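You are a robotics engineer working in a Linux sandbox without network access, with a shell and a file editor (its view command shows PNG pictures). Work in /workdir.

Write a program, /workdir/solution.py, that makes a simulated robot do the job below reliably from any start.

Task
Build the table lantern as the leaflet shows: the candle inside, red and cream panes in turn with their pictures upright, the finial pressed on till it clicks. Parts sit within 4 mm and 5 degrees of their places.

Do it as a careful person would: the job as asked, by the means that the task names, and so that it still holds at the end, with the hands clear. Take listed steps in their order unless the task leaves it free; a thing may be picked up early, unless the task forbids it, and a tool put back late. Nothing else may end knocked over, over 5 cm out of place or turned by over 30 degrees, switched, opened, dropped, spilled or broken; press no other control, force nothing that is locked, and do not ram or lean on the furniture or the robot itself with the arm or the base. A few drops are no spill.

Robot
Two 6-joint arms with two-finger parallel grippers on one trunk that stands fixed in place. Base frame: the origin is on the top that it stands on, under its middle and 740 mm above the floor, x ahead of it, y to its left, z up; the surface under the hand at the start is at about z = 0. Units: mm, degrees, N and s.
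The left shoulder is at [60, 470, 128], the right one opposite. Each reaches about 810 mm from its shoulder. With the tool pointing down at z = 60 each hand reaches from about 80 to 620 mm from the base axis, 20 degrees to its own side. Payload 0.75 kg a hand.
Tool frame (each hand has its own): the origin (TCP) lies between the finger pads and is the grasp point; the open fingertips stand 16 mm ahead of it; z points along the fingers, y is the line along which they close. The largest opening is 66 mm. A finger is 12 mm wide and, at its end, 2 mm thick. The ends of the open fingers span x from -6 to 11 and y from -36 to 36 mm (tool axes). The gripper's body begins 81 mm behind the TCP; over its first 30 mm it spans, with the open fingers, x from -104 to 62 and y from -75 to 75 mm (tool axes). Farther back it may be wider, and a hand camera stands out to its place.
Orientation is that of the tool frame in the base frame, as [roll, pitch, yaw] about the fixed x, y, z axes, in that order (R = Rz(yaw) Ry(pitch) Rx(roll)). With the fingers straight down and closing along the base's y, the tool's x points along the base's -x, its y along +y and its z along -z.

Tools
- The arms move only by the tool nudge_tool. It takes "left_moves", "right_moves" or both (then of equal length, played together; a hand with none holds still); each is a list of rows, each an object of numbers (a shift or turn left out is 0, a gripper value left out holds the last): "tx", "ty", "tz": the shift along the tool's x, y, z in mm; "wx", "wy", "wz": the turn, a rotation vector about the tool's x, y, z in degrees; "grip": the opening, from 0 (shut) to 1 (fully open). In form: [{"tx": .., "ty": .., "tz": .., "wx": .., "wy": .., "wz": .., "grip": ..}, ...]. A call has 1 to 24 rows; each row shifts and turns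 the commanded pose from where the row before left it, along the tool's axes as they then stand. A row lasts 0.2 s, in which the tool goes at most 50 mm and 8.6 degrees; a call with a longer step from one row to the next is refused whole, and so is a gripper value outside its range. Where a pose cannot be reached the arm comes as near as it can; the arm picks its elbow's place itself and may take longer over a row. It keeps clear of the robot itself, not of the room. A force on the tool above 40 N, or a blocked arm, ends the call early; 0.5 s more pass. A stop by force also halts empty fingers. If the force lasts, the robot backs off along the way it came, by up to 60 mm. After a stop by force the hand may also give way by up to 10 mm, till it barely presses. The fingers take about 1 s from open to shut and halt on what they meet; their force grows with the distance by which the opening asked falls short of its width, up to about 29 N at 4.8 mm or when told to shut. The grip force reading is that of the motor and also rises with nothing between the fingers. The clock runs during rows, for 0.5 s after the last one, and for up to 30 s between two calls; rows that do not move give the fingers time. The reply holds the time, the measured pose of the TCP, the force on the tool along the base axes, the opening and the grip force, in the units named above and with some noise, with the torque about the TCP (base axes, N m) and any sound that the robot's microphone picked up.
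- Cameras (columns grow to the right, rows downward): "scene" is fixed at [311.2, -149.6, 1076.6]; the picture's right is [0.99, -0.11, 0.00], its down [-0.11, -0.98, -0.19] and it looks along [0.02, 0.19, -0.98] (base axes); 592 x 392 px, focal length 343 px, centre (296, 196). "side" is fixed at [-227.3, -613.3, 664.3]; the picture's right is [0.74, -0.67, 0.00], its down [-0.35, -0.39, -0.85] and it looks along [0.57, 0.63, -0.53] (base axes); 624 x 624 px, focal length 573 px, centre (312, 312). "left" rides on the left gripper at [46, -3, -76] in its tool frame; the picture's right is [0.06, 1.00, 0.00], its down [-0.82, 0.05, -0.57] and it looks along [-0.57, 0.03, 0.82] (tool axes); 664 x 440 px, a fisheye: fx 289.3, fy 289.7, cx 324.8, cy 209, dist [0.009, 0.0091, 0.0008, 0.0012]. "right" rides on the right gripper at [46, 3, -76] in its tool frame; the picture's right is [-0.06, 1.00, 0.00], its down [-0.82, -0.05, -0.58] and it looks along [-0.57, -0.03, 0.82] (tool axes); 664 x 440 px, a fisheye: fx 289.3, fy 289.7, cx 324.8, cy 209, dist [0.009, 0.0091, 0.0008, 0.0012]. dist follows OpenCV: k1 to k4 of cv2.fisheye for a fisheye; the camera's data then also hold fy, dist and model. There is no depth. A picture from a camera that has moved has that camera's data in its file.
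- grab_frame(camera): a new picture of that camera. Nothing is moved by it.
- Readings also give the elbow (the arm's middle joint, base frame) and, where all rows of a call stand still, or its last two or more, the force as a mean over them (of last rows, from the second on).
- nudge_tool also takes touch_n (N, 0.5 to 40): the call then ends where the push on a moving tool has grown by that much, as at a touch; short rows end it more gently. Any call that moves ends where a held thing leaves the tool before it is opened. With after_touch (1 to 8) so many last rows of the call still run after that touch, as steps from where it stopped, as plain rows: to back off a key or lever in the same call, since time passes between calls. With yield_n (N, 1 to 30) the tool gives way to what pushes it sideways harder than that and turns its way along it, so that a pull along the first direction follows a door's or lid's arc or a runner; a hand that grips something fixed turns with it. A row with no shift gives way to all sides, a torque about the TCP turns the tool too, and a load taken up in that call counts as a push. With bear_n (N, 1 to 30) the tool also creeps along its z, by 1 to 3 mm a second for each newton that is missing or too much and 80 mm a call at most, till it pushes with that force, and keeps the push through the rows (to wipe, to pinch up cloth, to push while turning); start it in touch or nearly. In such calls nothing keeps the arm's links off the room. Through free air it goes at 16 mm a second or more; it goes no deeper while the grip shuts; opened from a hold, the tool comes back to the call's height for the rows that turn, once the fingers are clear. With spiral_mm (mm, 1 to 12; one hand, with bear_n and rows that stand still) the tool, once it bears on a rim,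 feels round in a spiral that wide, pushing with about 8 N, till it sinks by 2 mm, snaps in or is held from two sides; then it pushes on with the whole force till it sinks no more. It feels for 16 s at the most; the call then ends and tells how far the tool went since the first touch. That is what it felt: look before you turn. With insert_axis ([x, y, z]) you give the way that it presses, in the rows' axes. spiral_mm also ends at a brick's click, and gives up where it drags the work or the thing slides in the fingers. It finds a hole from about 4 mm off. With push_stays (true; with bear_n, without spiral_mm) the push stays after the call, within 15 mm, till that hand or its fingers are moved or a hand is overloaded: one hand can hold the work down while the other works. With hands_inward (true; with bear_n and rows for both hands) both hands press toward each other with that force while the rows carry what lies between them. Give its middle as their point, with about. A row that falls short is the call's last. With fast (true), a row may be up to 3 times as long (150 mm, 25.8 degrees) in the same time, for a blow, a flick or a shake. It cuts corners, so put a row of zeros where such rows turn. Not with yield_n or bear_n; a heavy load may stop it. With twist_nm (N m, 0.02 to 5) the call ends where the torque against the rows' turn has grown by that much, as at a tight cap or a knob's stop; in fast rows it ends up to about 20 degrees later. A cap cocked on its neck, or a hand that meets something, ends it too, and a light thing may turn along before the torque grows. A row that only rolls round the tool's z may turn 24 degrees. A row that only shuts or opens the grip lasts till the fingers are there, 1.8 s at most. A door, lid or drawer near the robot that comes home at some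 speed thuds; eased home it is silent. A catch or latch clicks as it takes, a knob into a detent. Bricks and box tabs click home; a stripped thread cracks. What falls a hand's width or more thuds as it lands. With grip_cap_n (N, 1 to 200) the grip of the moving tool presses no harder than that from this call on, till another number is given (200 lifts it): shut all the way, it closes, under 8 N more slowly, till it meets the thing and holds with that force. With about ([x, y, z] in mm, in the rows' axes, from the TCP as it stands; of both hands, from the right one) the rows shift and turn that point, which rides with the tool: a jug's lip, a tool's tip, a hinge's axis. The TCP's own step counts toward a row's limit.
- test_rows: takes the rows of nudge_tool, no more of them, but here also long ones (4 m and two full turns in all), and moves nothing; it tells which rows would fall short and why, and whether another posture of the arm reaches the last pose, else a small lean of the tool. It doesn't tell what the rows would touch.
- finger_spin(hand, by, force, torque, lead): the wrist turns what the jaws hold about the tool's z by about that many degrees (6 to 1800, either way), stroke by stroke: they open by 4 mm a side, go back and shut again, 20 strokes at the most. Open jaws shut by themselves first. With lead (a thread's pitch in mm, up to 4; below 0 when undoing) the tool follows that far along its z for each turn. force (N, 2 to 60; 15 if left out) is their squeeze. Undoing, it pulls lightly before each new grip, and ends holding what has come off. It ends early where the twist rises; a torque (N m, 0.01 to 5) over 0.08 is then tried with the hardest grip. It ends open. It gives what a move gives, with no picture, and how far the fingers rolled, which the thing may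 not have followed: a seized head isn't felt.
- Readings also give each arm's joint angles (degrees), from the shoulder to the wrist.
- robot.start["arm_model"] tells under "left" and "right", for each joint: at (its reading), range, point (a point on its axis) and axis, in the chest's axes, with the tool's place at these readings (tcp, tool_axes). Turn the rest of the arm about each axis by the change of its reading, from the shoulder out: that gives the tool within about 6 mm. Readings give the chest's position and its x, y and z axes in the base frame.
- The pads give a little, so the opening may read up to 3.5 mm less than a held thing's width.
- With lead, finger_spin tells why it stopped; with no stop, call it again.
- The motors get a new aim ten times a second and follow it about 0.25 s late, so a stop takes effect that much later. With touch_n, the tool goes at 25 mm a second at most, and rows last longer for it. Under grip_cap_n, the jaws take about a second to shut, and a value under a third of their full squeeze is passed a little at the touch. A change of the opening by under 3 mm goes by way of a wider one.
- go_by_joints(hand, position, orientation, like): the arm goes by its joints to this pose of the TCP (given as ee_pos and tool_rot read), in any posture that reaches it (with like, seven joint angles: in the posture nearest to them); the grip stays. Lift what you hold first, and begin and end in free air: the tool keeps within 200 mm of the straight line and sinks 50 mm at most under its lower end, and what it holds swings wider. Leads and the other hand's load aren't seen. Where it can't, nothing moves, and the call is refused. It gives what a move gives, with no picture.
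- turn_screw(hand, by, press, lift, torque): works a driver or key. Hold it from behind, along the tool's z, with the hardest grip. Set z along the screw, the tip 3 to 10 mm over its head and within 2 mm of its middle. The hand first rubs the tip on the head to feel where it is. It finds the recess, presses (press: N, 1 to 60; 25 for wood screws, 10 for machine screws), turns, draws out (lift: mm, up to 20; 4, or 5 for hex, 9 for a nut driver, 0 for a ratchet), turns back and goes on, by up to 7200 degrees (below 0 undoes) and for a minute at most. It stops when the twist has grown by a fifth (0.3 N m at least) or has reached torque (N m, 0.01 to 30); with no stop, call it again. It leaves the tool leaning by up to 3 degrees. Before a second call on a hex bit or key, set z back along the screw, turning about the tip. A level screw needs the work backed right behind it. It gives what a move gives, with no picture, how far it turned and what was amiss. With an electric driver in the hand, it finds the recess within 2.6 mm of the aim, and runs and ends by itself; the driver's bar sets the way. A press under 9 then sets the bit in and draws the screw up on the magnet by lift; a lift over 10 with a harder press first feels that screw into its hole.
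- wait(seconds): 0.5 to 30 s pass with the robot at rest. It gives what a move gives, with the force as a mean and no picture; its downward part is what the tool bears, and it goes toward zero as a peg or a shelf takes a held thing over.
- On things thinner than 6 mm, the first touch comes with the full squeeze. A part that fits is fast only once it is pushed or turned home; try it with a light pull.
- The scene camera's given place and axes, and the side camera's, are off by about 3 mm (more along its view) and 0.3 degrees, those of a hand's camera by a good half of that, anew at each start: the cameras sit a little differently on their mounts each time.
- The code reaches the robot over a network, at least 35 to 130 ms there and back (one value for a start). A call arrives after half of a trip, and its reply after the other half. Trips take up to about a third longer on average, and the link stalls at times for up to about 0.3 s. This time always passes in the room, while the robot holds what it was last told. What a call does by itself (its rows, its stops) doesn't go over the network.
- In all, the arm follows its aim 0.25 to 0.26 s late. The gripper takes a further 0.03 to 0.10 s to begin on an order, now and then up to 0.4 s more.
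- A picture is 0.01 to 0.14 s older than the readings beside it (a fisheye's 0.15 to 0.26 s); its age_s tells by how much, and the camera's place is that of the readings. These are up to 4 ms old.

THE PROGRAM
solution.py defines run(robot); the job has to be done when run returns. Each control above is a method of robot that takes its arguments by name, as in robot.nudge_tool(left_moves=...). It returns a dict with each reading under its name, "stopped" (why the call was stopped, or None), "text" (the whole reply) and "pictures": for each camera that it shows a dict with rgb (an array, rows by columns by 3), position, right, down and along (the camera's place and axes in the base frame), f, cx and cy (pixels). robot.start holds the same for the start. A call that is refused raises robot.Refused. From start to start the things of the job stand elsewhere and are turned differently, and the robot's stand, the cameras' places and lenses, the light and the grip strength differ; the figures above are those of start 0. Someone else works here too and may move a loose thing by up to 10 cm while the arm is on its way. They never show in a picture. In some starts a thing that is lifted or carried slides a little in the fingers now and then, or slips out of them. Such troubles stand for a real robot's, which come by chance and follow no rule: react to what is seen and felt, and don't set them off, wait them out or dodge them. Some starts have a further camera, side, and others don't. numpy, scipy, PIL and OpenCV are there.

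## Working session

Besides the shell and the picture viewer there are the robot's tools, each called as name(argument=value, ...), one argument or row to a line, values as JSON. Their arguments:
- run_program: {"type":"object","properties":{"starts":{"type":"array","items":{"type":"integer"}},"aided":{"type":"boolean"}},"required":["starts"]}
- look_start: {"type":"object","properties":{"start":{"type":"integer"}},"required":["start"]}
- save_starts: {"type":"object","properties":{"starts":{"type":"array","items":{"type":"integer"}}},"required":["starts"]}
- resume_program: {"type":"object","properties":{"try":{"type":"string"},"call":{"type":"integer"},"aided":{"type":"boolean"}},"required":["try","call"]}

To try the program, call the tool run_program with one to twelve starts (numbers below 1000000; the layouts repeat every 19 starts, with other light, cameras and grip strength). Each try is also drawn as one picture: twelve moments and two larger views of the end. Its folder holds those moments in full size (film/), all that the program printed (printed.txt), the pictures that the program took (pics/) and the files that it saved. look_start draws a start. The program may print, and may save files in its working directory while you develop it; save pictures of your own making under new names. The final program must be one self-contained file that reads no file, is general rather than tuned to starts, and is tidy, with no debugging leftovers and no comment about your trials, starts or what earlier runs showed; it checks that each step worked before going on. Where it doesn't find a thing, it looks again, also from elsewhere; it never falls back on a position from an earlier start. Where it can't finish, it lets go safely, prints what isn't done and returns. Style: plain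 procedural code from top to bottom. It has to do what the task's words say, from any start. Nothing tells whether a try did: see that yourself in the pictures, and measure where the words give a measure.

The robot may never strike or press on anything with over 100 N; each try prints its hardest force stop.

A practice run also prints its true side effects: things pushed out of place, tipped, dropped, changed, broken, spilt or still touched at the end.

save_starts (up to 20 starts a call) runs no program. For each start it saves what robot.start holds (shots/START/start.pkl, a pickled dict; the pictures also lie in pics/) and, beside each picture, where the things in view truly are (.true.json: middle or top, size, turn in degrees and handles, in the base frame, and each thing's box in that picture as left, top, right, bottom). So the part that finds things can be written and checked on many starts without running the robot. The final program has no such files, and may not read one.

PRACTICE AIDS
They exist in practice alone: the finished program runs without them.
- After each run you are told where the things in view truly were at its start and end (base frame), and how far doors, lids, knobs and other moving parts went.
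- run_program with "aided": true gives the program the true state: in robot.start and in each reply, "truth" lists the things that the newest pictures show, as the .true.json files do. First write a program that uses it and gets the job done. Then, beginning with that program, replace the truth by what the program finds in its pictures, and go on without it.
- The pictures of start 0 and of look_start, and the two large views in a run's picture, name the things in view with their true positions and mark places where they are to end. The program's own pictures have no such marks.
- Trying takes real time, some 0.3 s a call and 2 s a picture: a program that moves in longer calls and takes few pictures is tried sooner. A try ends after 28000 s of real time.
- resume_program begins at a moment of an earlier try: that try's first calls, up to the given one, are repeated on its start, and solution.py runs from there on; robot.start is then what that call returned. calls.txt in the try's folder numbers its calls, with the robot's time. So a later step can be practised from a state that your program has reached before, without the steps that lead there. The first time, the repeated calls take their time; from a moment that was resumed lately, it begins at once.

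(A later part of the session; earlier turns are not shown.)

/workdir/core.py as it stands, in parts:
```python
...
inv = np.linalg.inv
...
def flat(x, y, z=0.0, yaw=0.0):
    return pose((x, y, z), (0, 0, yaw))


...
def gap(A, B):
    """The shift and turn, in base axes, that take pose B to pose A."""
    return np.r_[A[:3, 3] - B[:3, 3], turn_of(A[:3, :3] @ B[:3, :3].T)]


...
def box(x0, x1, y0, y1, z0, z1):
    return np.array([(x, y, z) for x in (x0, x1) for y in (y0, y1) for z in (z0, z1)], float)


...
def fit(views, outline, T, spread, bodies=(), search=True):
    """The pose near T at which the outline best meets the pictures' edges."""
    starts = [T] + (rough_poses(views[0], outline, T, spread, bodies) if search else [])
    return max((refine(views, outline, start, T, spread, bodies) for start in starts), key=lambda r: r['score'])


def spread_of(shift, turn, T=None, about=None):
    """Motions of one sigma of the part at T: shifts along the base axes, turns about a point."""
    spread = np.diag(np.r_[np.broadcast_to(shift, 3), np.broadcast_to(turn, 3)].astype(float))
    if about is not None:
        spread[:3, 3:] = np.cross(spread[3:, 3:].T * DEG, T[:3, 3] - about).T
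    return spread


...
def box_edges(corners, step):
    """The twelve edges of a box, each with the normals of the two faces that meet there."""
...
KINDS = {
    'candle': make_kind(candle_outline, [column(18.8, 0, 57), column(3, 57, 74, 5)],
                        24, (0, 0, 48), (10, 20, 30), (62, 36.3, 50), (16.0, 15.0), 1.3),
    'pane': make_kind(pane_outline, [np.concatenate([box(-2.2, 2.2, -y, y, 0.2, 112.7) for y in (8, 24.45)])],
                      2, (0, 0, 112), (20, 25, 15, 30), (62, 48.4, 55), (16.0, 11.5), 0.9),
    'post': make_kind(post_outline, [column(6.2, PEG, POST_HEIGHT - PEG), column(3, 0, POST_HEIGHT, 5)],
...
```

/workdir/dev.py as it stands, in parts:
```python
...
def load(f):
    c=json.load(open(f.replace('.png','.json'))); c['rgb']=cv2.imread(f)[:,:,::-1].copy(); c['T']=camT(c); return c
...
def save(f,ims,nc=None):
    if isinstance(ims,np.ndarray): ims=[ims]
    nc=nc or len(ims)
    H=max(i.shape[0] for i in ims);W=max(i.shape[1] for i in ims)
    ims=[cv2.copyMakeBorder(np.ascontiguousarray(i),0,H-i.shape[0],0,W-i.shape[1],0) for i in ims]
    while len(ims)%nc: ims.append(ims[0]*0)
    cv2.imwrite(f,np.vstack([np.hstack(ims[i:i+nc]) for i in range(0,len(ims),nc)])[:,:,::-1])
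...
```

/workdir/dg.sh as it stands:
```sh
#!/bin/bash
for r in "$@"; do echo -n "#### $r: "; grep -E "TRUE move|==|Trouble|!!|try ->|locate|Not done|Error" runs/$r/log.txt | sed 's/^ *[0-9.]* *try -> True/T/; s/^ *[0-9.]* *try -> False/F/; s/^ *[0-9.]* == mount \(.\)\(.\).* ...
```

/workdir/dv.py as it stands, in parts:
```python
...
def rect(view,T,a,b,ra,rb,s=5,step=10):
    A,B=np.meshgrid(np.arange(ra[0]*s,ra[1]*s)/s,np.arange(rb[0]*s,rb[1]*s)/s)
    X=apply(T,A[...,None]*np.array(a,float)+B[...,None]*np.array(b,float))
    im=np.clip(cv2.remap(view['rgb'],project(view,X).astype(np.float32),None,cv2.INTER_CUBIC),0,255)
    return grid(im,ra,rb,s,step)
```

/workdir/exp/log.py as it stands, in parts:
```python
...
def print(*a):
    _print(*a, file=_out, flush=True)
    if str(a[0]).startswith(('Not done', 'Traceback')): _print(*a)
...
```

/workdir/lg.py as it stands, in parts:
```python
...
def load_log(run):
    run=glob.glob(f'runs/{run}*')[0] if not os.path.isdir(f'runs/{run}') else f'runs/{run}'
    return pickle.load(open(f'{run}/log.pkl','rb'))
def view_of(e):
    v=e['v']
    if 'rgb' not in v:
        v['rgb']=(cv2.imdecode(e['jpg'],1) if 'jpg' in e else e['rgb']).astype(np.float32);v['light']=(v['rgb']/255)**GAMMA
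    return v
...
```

View /workdir/v/a.png

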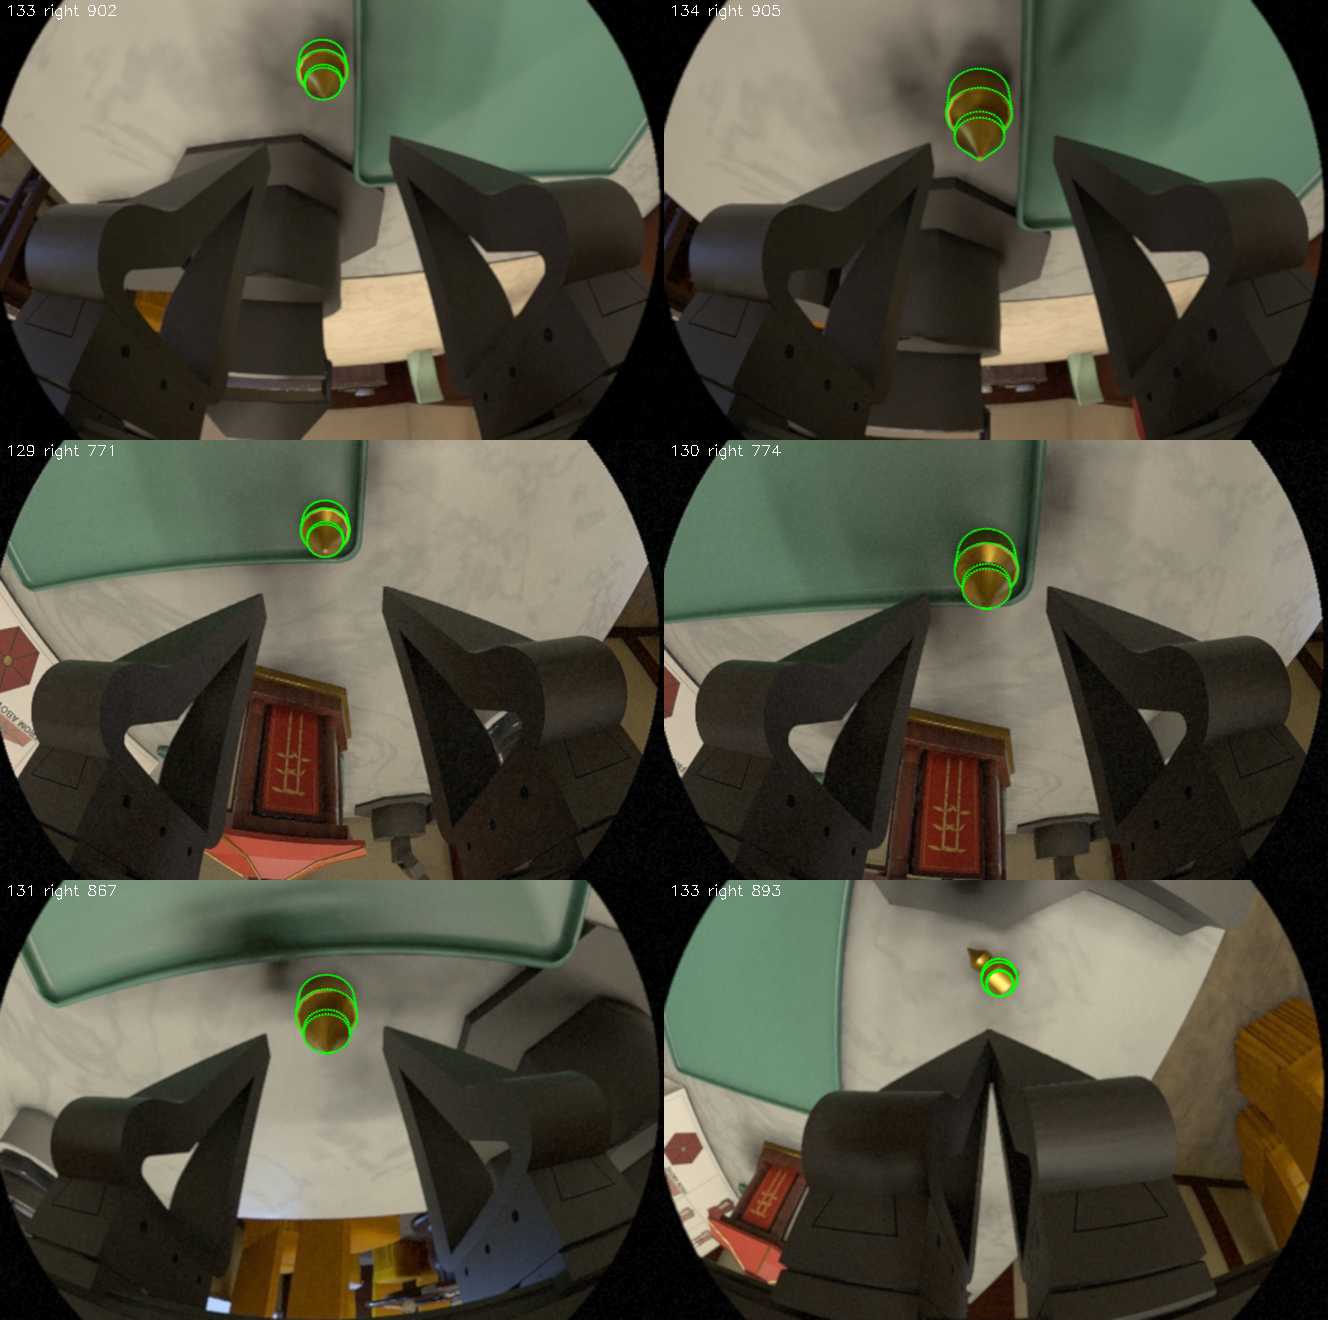

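```bash
cd /workdir; for r in runs/018* runs/019* runs/020*; do echo -n "$(basename $r) pane $(grep -m1 -E 'grip (left|right) 0 4' $r/log.txt | awk '{print $5}') roof $(grep -A12 '== mount roof' $r/log.txt | grep -m1 -E 'grip .* 0 ' | awk '{print $5}') | "; grep -A14 -m1 "== mount finial" $r/log.txt | grep -E "plan|settle|grip .* 0 |fit .* finial" | sed 's/^ *[0-9.]* *//' | sed "s/plan finial {'cost': //; s/'side': //; s/'grasp': //; s/, 'first.*//" | head -6 | awk 'NR==1||NR>=4' | cut -c1-62 | tr '\n' '|' | sed 's/  */ /g'; echo; done | cut -c1-200; python3 - <<'EOF'
import json,glob
print({t['name'] for f in glob.glob('/workdir/shots/*/pics/*.true.json') for t in json.load(open(f))['things']})
EOF
```

```text
018_start0 pane 48.4 roof 33.0 | 1.41, 'right', 10|settle [1.38 2.15 5.71] [ 0.8 -0.31 0.34]|grip right 0 23.5|
018_start10 pane 48.4 roof 33.0 | 0.2, 'left', 10|settle [-0.18 -0.14 -0.36] [-0.09 0.07 -0.06]|grip left 0 25.1|fit 137 finial 0.73 147 [-0.15 0.05 -0.07 -0.07 0.06 0. ]|
018_start12 pane 48.4 roof 33.2 | 0.02, 'left', 10|settle [ 0.82 0.76 -0.65] [ 0.04 -0.12 0.13]|grip left 0 24.8|fit 134 finial 0.76 143 [0.36 0.26 0.12 0.15 0.16 0. ]|
018_start13 pane 48.5 roof  | 
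018_start2 pane 48.3 roof 33.0 | 2.65, 'right', 20|settle [ 0.66 0.11 -0.95] [-0.02 -0.25 0.11]|grip right 0 24.6|fit 135 finial 0.78 139 [ 1.4 0.39 0.13 0.39 -0.07 0. ]|
018_start3 pane 48.4 roof 33.3 | 2.54, 'right', 20|settle [0.01 0.84 0.25] [ 0.32 -0.07 0.54]|grip right 0 24.4|fit 132 finial 0.74 141 [-0.41 0. -0.3 0.1 -0.44 -0. ]|
018_start7 pane 48.4 roof 33.0 | 1.23, 'right', 10|settle [0.77 0.36 0.2 ] [ 0.21 0.08 -0.22]|grip right 0 23.4|fit 132 finial 0.81 135 [ 0.03 -0.36 0. 0.21 -0.24 -0. ]|
018_start9 pane 48.4 roof 32.9 | 1.63, 'right', 20|settle [-0.05 -0.24 -0.69] [-0.05 0.38 -0.4 ]|grip right 0 25.0|fit 130 finial 0.74 139 [ 0.04 -0.13 -0.02 -0.41 -0.21 -0.01]|
019_start1 pane 48.6 roof 33.3 | 0.01, 'right', 10|settle [-0.01 0.06 0.18] [ 0.28 0.05 -0.48]|grip right 0 25.2|fit 146 finial 0.70 149 [-0.3 0.16 -0.22 -0.18 0.37 0. ]|
019_start11 pane 48.4 roof 33.1 | 0.11, 'right', 10|settle [0.41 0.01 0.15] [-0.1 0.26 -0.29]|grip right 0 24.2|fit 131 finial 0.76 136 [ 0.47 0.56 -0.11 0.03 0.52 0.01]|
019_start13 pane 48.5 roof 33.0 | 0.57, 'right', 10|settle [ 1.67 -0.65 0.09] [ 0.04 -0.19 -0.35]|grip right 0 25.0|fit 129 finial 0.74 149 [ 0.35 -0.41 -0.12 0.37 0.03 0. ]|
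019_start14 pane 48.5 roof 33.0 | 0.02, 'left', 10|settle [-0.14 -0.78 -0.66] [ 0.04 0.17 -0.08]|grip left 0 24.1|fit 133 finial 0.75 136 [-0.16 -0.34 -0.43 0.03 -0.21 -0.01]|
019_start15 pane  roof  | 
019_start16 pane 48.5 roof 33.0 | 2.67, 'right', 20|settle [ 0.46 0.28 -0.33] [0. 0.04 0.13]|grip right 0 23.4|fit 130 finial 0.77 133 [-0.49 0.53 -0.58 -0.07 -0.11 -0. ]|
019_start17 pane 48.5 roof 33.1 | 0.82, 'right', 10|settle [ 0.7 0.35 -1.16] [-0.15 -0.01 -0.18]|grip right 0 24.6|fit 137 finial 0.73 146 [ 0.61 -0.13 0.11 -0.35 -0.03 -0. ]|
019_start18 pane 48.5 roof 33.1 | 0.25, 'right', 10|settle [ 0.13 -0.28 0.4 ] [0.16 0.01 0.25]|grip right 0 25.0|fit 130 finial 0.78 143 [-0.23 -0.26 0.08 -0.2 -0.07 -0. ]|
019_start4 pane 48.6 roof 33.1 | 0.59, 'right', 20|settle [ 2.25 0.03 -1.63] [-0.03 0.21 -0.23]|grip right 0 25.5|fit 135 finial 0.76 152 [ 3.28 -0.26 -0.23 -1. 0.43 -0.01]|
019_start5 pane 48.4 roof 33.0 | 0.09, 'right', 10|settle [-0.52 -1.96 1.42] [ 0.22 -0.06 0.13]|grip right 0 23.4|fit 134 finial 0.72 135 [ 0.94 -0.59 0.03 -0.08 -0.02 0. ]|
019_start6 pane 48.6 roof 33.2 | 0.44, 'right', 10|settle [ 0.79 0.58 -0.49] [0.25 0.04 0.29]|grip right 0 24.5|fit 130 finial 0.72 140 [-0.13 0.02 -0.28 0.3 0.08 0.01]|
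019_start8 pane 48.4 roof 33.1 | 1.38, 'right', 10|settle [-0.11 -0.86 0.23] [-0.02 -0.14 -0.03]|grip right 0 25.0|fit 134 finial 0.77 144 [-0.02 -0.91 -0.26 -0.43 -0.22 -0.01]|
020_start190 pane 48.4 roof 33.0 | 1.41, 'right', 10|settle [0.67 0.44 3.97] [ 0.36 -0.23 -0.12]|grip right 0 29.9|1.33, 'right', 10|
020_start191 pane 48.6 roof 33.3 | 0.12, 'right', 10|settle [ 0.63 0.54 -0.05] [-0.11 0.09 -0.03]|grip right 0 25.2|fit 131 finial 0.73 146 [-0.16 0.55 -0.52 -0.23 0.27 0. ]|
020_start192 pane 48.6 roof 33.2 | 1.9, 'right', 20|settle [-0.18 -0.24 0.03] [ 0.07 -0.07 -0.38]|grip right 0 24.6|fit 138 finial 0.79 141 [ 0.59 0.01 -0.16 0.28 -0.26 -0. ]|
020_start193 pane 48.5 roof 33.4 | 2.66, 'right', 20|settle [0.64 1.56 2.68] [ 0.21 -0.08 -0.22]|grip right 0 29.8|2.45, 'right', 20|
020_start194 pane 48.4 roof 33.2 | 0.41, 'right', 20|settle [-0.54 0.59 0.16] [ 0.19 0.38 -0.15]|grip right 0 25.1|fit 130 finial 0.73 150 [ 2.78 -0.43 0.35 -0.45 -0. -0.01]|
020_start195 pane 48.4 roof 33.0 | 0.1, 'right', 10|settle [0.24 1.13 0.68] [ 0.17 0.05 -0.16]|grip right 0 23.5|fit 132 finial 0.72 138 [ 0.37 -0.48 -0.07 -0.09 0.23 0. ]|
020_start196 pane 48.5 roof 33.1 | 0.43, 'right', 10|settle [ 0.39 0.2 -1.05] [-0.06 0.03 0.24]|grip right 0 24.5|fit 133 finial 0.78 142 [ 0.36 0.39 -0.2 0.17 0. 0. ]|
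020_start197 pane 48.4 roof  | 
020_start198 pane 48.4 roof 33.1 | 1.37, 'right', 10|settle [0.45 0.55 0.52] [ 0.33 -0.13 0.07]|grip right 0 25.0|
020_start199 pane 48.6 roof 33.2 | 0.06, 'right', 10|settle [-0.3 -0.13 -2.05] [ 0.14 0.16 -0.37]|grip right 0 23.6|fit 138 finial 0.80 136 [-0.61 -0.36 0.01 -0.28 0.11 0. ]|
020_start200 pane 48.6 roof 33.2 | 0.25, 'left', 10|settle [ 0.53 -0.45 0.69] [ 0.16 0.04 -0.13]|grip left 0 23.6|fit 135 finial 0.77 139 [ 0.89 -0.04 0.53 -0.01 0.29 0.01]|
020_start201 pane 48.5 roof 33.1 | 0.17, 'right', 10|settle [ 0.65 -0.19 0.89] [ 0.24 -0.11 -0.1 ]|grip right 0 23.7|fit 131 finial 0.79 141 [-0.36 0.28 -0.21 -0.18 0.92 0.01]|
{'cream pane', 'brass finial', 'lantern post', 'lantern plinth', 'red pane', 'lantern roof', 'battery candle'}
```

```bash
cd /workdir; cat lg.py dv.py ed.py mk.py
```

```text
from dv import *
def load_log(run):
    run=glob.glob(f'runs/{run}*')[0] if not os.path.isdir(f'runs/{run}') else f'runs/{run}'
    return pickle.load(open(f'{run}/log.pkl','rb'))
def view_of(e):
    v=e['v']
    if 'rgb' not in v:
        v['rgb']=(cv2.imdecode(e['jpg'],1) if 'jpg' in e else e['rgb']).astype(np.float32);v['light']=(v['rgb']/255)**GAMMA
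    return v
def outline_of(n):
    return (lambda eye: placed_edges(ROOF_SEAT, roof_outline(eye - ROOF_SEAT[:3, 3]))) if n=='lantern' else getattr(core,n+'_outline')
def draw(e,s=1,boxp=None):
    v=view_of(e);items=[]
    for f in e.get('fits',[]):
        ed=f['edges']
        items.append(apply(v['T']@inv(f['cam'])@f['r']['T'],ed[:,:3]))
    return show(v,items,s,boxp or (0,0,v['rgb'].shape[1],v['rgb'].shape[0]))
if __name__=='__main__':
    L=load_log(sys.argv[1]);nc=int(sys.argv[2]);s=float(sys.argv[3])
    ims=[]
    for a in sys.argv[4:]:
        i,_,b=a.partition(':');b=tuple(map(int,b.split(','))) if b else None
        e=L[int(i.rstrip('n'))]
        im=draw(dict(e,fits=[]) if i.endswith('n') else e,s,b);cv2.putText(im,'%s %s %.0f'%(i,e['tag'],e['time']),(5,15),0,0.5,(255,255,255));ims.append(im)
    save('v/a.png',ims,nc)
from core import *
import core,pickle,json,glob,os,time,sys
from dev import gam,grid,save,plot,poseT,JJ
from scipy.optimize import least_squares
np.set_printoptions(precision=2,suppress=True,linewidth=220)
def loadpic(f):
    c=json.load(open(f.replace('.png','.json'))); c['rgb']=cv2.imread(f)[:,:,::-1].copy(); return c
def show(view,items,s=2,boxp=None,pad=15,bodies=()):
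    "items: (outline,T) pairs or point arrays"
    P=[]
    for it in items:
        if isinstance(it,tuple):
            e=visible_edges(view,it[0],it[1],it[2] if len(it)>2 else bodies);P.append(project(view,apply(it[1],e[:,:3])))
        else: P.append(project(view,it))
    im=gam(np.clip(view['rgb'],0,255))
    if boxp is None:
        A=np.concatenate(P) if P else np.zeros((0,2))
        boxp=(0,0,im.shape[1],im.shape[0]) if len(A)==0 else (max(0,int(A[:,0].min())-pad),max(0,int(A[:,1].min())-pad),int(A[:,0].max())+pad,int(A[:,1].max())+pad)
    x0,y0,x1,y1=boxp
    im=cv2.resize(im[y0:y1,x0:x1],None,fx=s,fy=s,interpolation=cv2.INTER_CUBIC)
    for uv,col in zip(P,[(0,255,0),(0,255,255),(255,0,255),(255,255,0)]*9):
        for u,v in uv:
            if abs(u)<5000 and abs(v)<5000: cv2.circle(im,(int(((u-x0+.5)*s-.5)*8),int(((v-y0+.5)*s-.5)*8)),4,col,-1,cv2.LINE_AA,3)
    return im
def rect(view,T,a,b,ra,rb,s=5,step=10):
    A,B=np.meshgrid(np.arange(ra[0]*s,ra[1]*s)/s,np.arange(rb[0]*s,rb[1]*s)/s)
    X=apply(T,A[...,None]*np.array(a,float)+B[...,None]*np.array(b,float))
    im=np.clip(cv2.remap(view['rgb'],project(view,X).astype(np.float32),None,cv2.INTER_CUBIC),0,255)
    return grid(im,ra,rb,s,step)
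def sub(f,a,b,n=1):
    f=f if '/' in f or '.' in f else __import__('glob').glob('/workdir/src/%s_*.py'%f)[0]
    s=open(f).read(); assert s.count(a)>=1,(f,a); open(f,'w').write(s.replace(a,b) if n==0 else s.replace(a,b,n))
def redef(f,name,new):
    "replace a top-level def"
    import re
    f=__import__('glob').glob('/workdir/src/%s_*.py'%f)[0];s=open(f).read()
    m=re.search(r'^def %s\(.*?(?=^\S|\Z)'%name,s[0:],re.S|re.M); 
    i=s.index('def %s('%name); j=re.compile(r'^[^\s]',re.M).search(s,i+4); j=j.start() if j else len(s)
    open(f,'w').write(s[:i]+(new.strip('\n')+'\n\n\n' if new else '')+s[j:])
import sys,glob
fs=sorted(glob.glob('/workdir/src/[a-y]_*.py'))
src=''.join(open(f).read() for f in fs)
open('/workdir/core.py','w').write(src)
if len(sys.argv)>1: open('/workdir/solution.py','w').write(src+''.join(open(a).read() for a in sys.argv[1:]))
```

```bash
cd /workdir; cat > t10.py <<'EOF'
from lg import *
ims=[]
for run,idx in (('020_start190',(129,130)),('020_start193',(133,134)),('020_start198',(130,131))):
    L=load_log(run)
    for i in idx:
        v=view_of(L[i]); f=L[i]['fits'][0]; T=v['T']@inv(f['cam'])@f['r']['T']
        ims.append(rect(v,flat(*T[:2,3],13),(1,0,0),(0,1,0),(-45,45),(-45,45),s=4))
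save('v/a.png',ims,3)
EOF
python3 t10.py; python3 - <<'EOF'
import pickle,numpy as np
st=pickle.load(open('/workdir/shots/0/start.pkl','rb'));print(st['arm_model']['right']['range'])
EOF
```

```text
[[-175.0, 175.0], [-104.0, 70.0], [0.0, 0.0], [2.0, 178.0], [-175.0, 175.0], [-105.0, 126.0], [-175.0, 175.0]]
```

View /workdir/v/a.png

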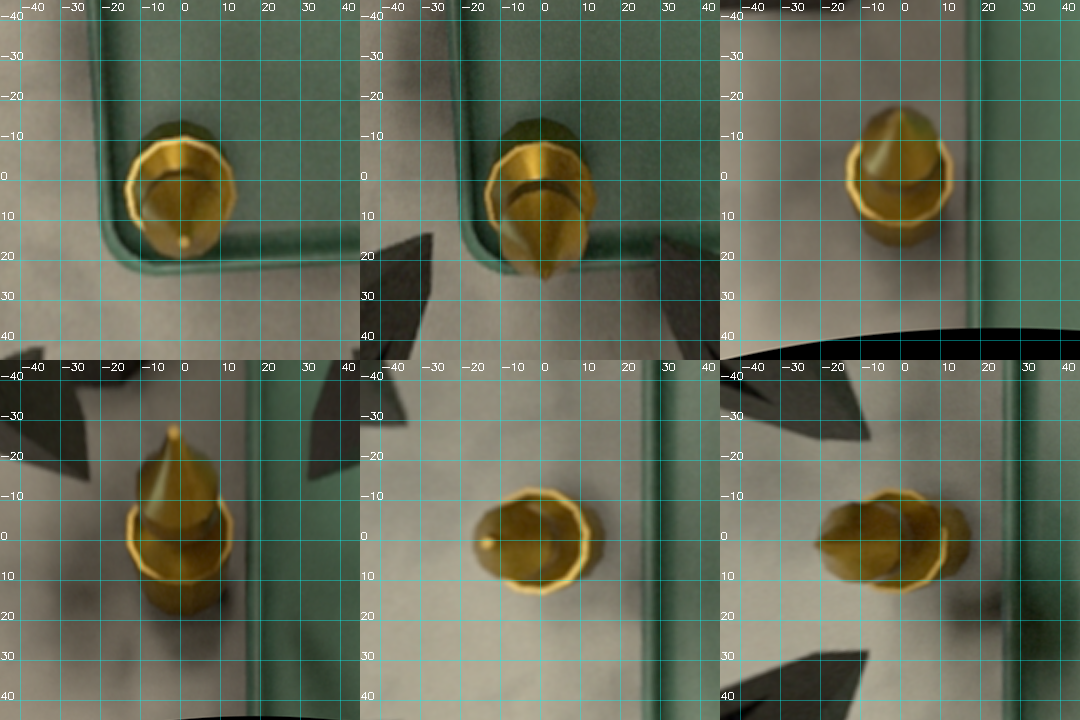

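```bash
cd /workdir; cat > t11.py <<'EOF'
from lg import *
import re
def mk(hx,hy,top,low=1.0):
    E=[e for e in box_edges(box(-hx,hx,-hy,hy,low,top),6.0) if e[1][1,2]!=0]
    def outline(eye):
        out=[line for line,faces in E if ((faces@(eye-line[0,:3]))>0).sum()==1]
        out=np.concatenate(out); out[:,6:]*=-1
        return out[(np.abs(out[:,0])<hx-14)|(np.abs(out[:,1])<hy-14)]
    return outline
for run in ('019_start15','020_start190','020_start193','020_start198','020_start201','020_start194'):
    L=load_log(run); txt=open(f'runs/{run}/log.txt').read()
    m=re.search(r"\('finial', array\(.*?\)\)\] \[(.*?)\]",txt,re.S); t=np.array(m.group(1).split(),float); T=flat(t[0],t[1],0,t[5])
    idx=[i for i,e in enumerate(L) if e['tag']=='right' and any(f['name']=='roof' for f in e['fits']) and e['time']<90][:2]
    for i in idx:
        v=view_of(L[i]); f=[f for f in L[i]['fits'] if f['name']=='roof'][0]; R=v['T']@inv(f['cam'])@f['r']['T']
        bodies=[(b,R) for b in KINDS['roof']['bodies']]
        best=max(((fit([v],mk(hx,hy,12),T,spread_of((8,8,.3),(.1,.1,2.5)),bodies),hx,hy) for hx in (141,143,145,147) for hy in (131,133,135,137)),key=lambda r:r[0]['score'])
        r=best[0];print(run,i,best[1:],'%.2f %.2f %d'%(r['share'],r['score'],r['count']),gap(r['T'],T),'roof in tray',(inv(r['T'])@R)[:3,3])
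EOF
python3 t11.py
```

```text
019_start15 5 (147, 135) 0.73 0.60 78 [-11.25  -9.68  -0.03   0.01  -0.01   0.87] roof in tray [ 56.54 -35.3    5.68]
019_start15 11 (147, 131) 0.61 0.42 102 [10.33 -5.81 -0.02 -0.    0.02  0.41] roof in tray [ 38.35 -37.8    3.85]
020_start190 5 (143, 133) 0.81 0.65 86 [-13.51 -11.41  -0.03   0.01  -0.01  -0.69] roof in tray [50.31  8.19  4.55]
020_start190 10 (141, 133) 0.69 0.54 54 [-5.71 -4.12  0.01 -0.   -0.   -0.02] roof in tray [45.2   4.4   3.54]
020_start193 5 (141, 131) 0.69 0.60 94 [  0.84 -11.26  -0.01  -0.01   0.     0.03] roof in tray [ 12.05 -13.25   3.16]
020_start193 10 (141, 131) 0.58 0.47 113 [  9.49 -10.04  -0.01  -0.    -0.01  -0.06] roof in tray [  6.4  -14.3    4.34]
020_start198 5 (141, 133) 0.84 0.66 86 [-9.16 -3.76 -0.01  0.02 -0.02  0.86] roof in tray [46.69  7.71  6.03]
020_start201 5 (143, 133) 0.72 0.54 83 [-6.87 -8.36 -0.02 -0.01  0.    1.41] roof in tray [50.46  8.74  5.33]
020_start201 11 (141, 135) 0.49 0.38 41 [-3.31 -7.32 -0.01  0.01 -0.    1.24] roof in tray [50.2   8.7   4.02]
020_start194 5 (141, 131) 0.84 0.66 83 [-14.46  -1.71  -0.02   0.04  -0.04  -1.61] roof in tray [49.32 16.92  4.73]
```

```bash
cd /workdir; cat > t12.py <<'EOF'
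from lg import *
import re
ims=[]
for run,idx in (('019_start15',(5,11)),('020_start190',(5,10)),('020_start193',(5,10))):
    L=load_log(run); txt=open(f'runs/{run}/log.txt').read()
    m=re.search(r"\('finial', array\(.*?\)\)\] \[(.*?)\]",txt,re.S); t=np.array(m.group(1).split(),float); T=flat(t[0],t[1],12,t[5])
    for i in idx:
        ims.append(rect(view_of(L[i]),T,(1,0,0),(0,1,0),(-180,180),(-180,180),s=1.2,step=30))
save('v/a.png',ims,3)
EOF
python3 t12.py
```

```text
(no output)
```

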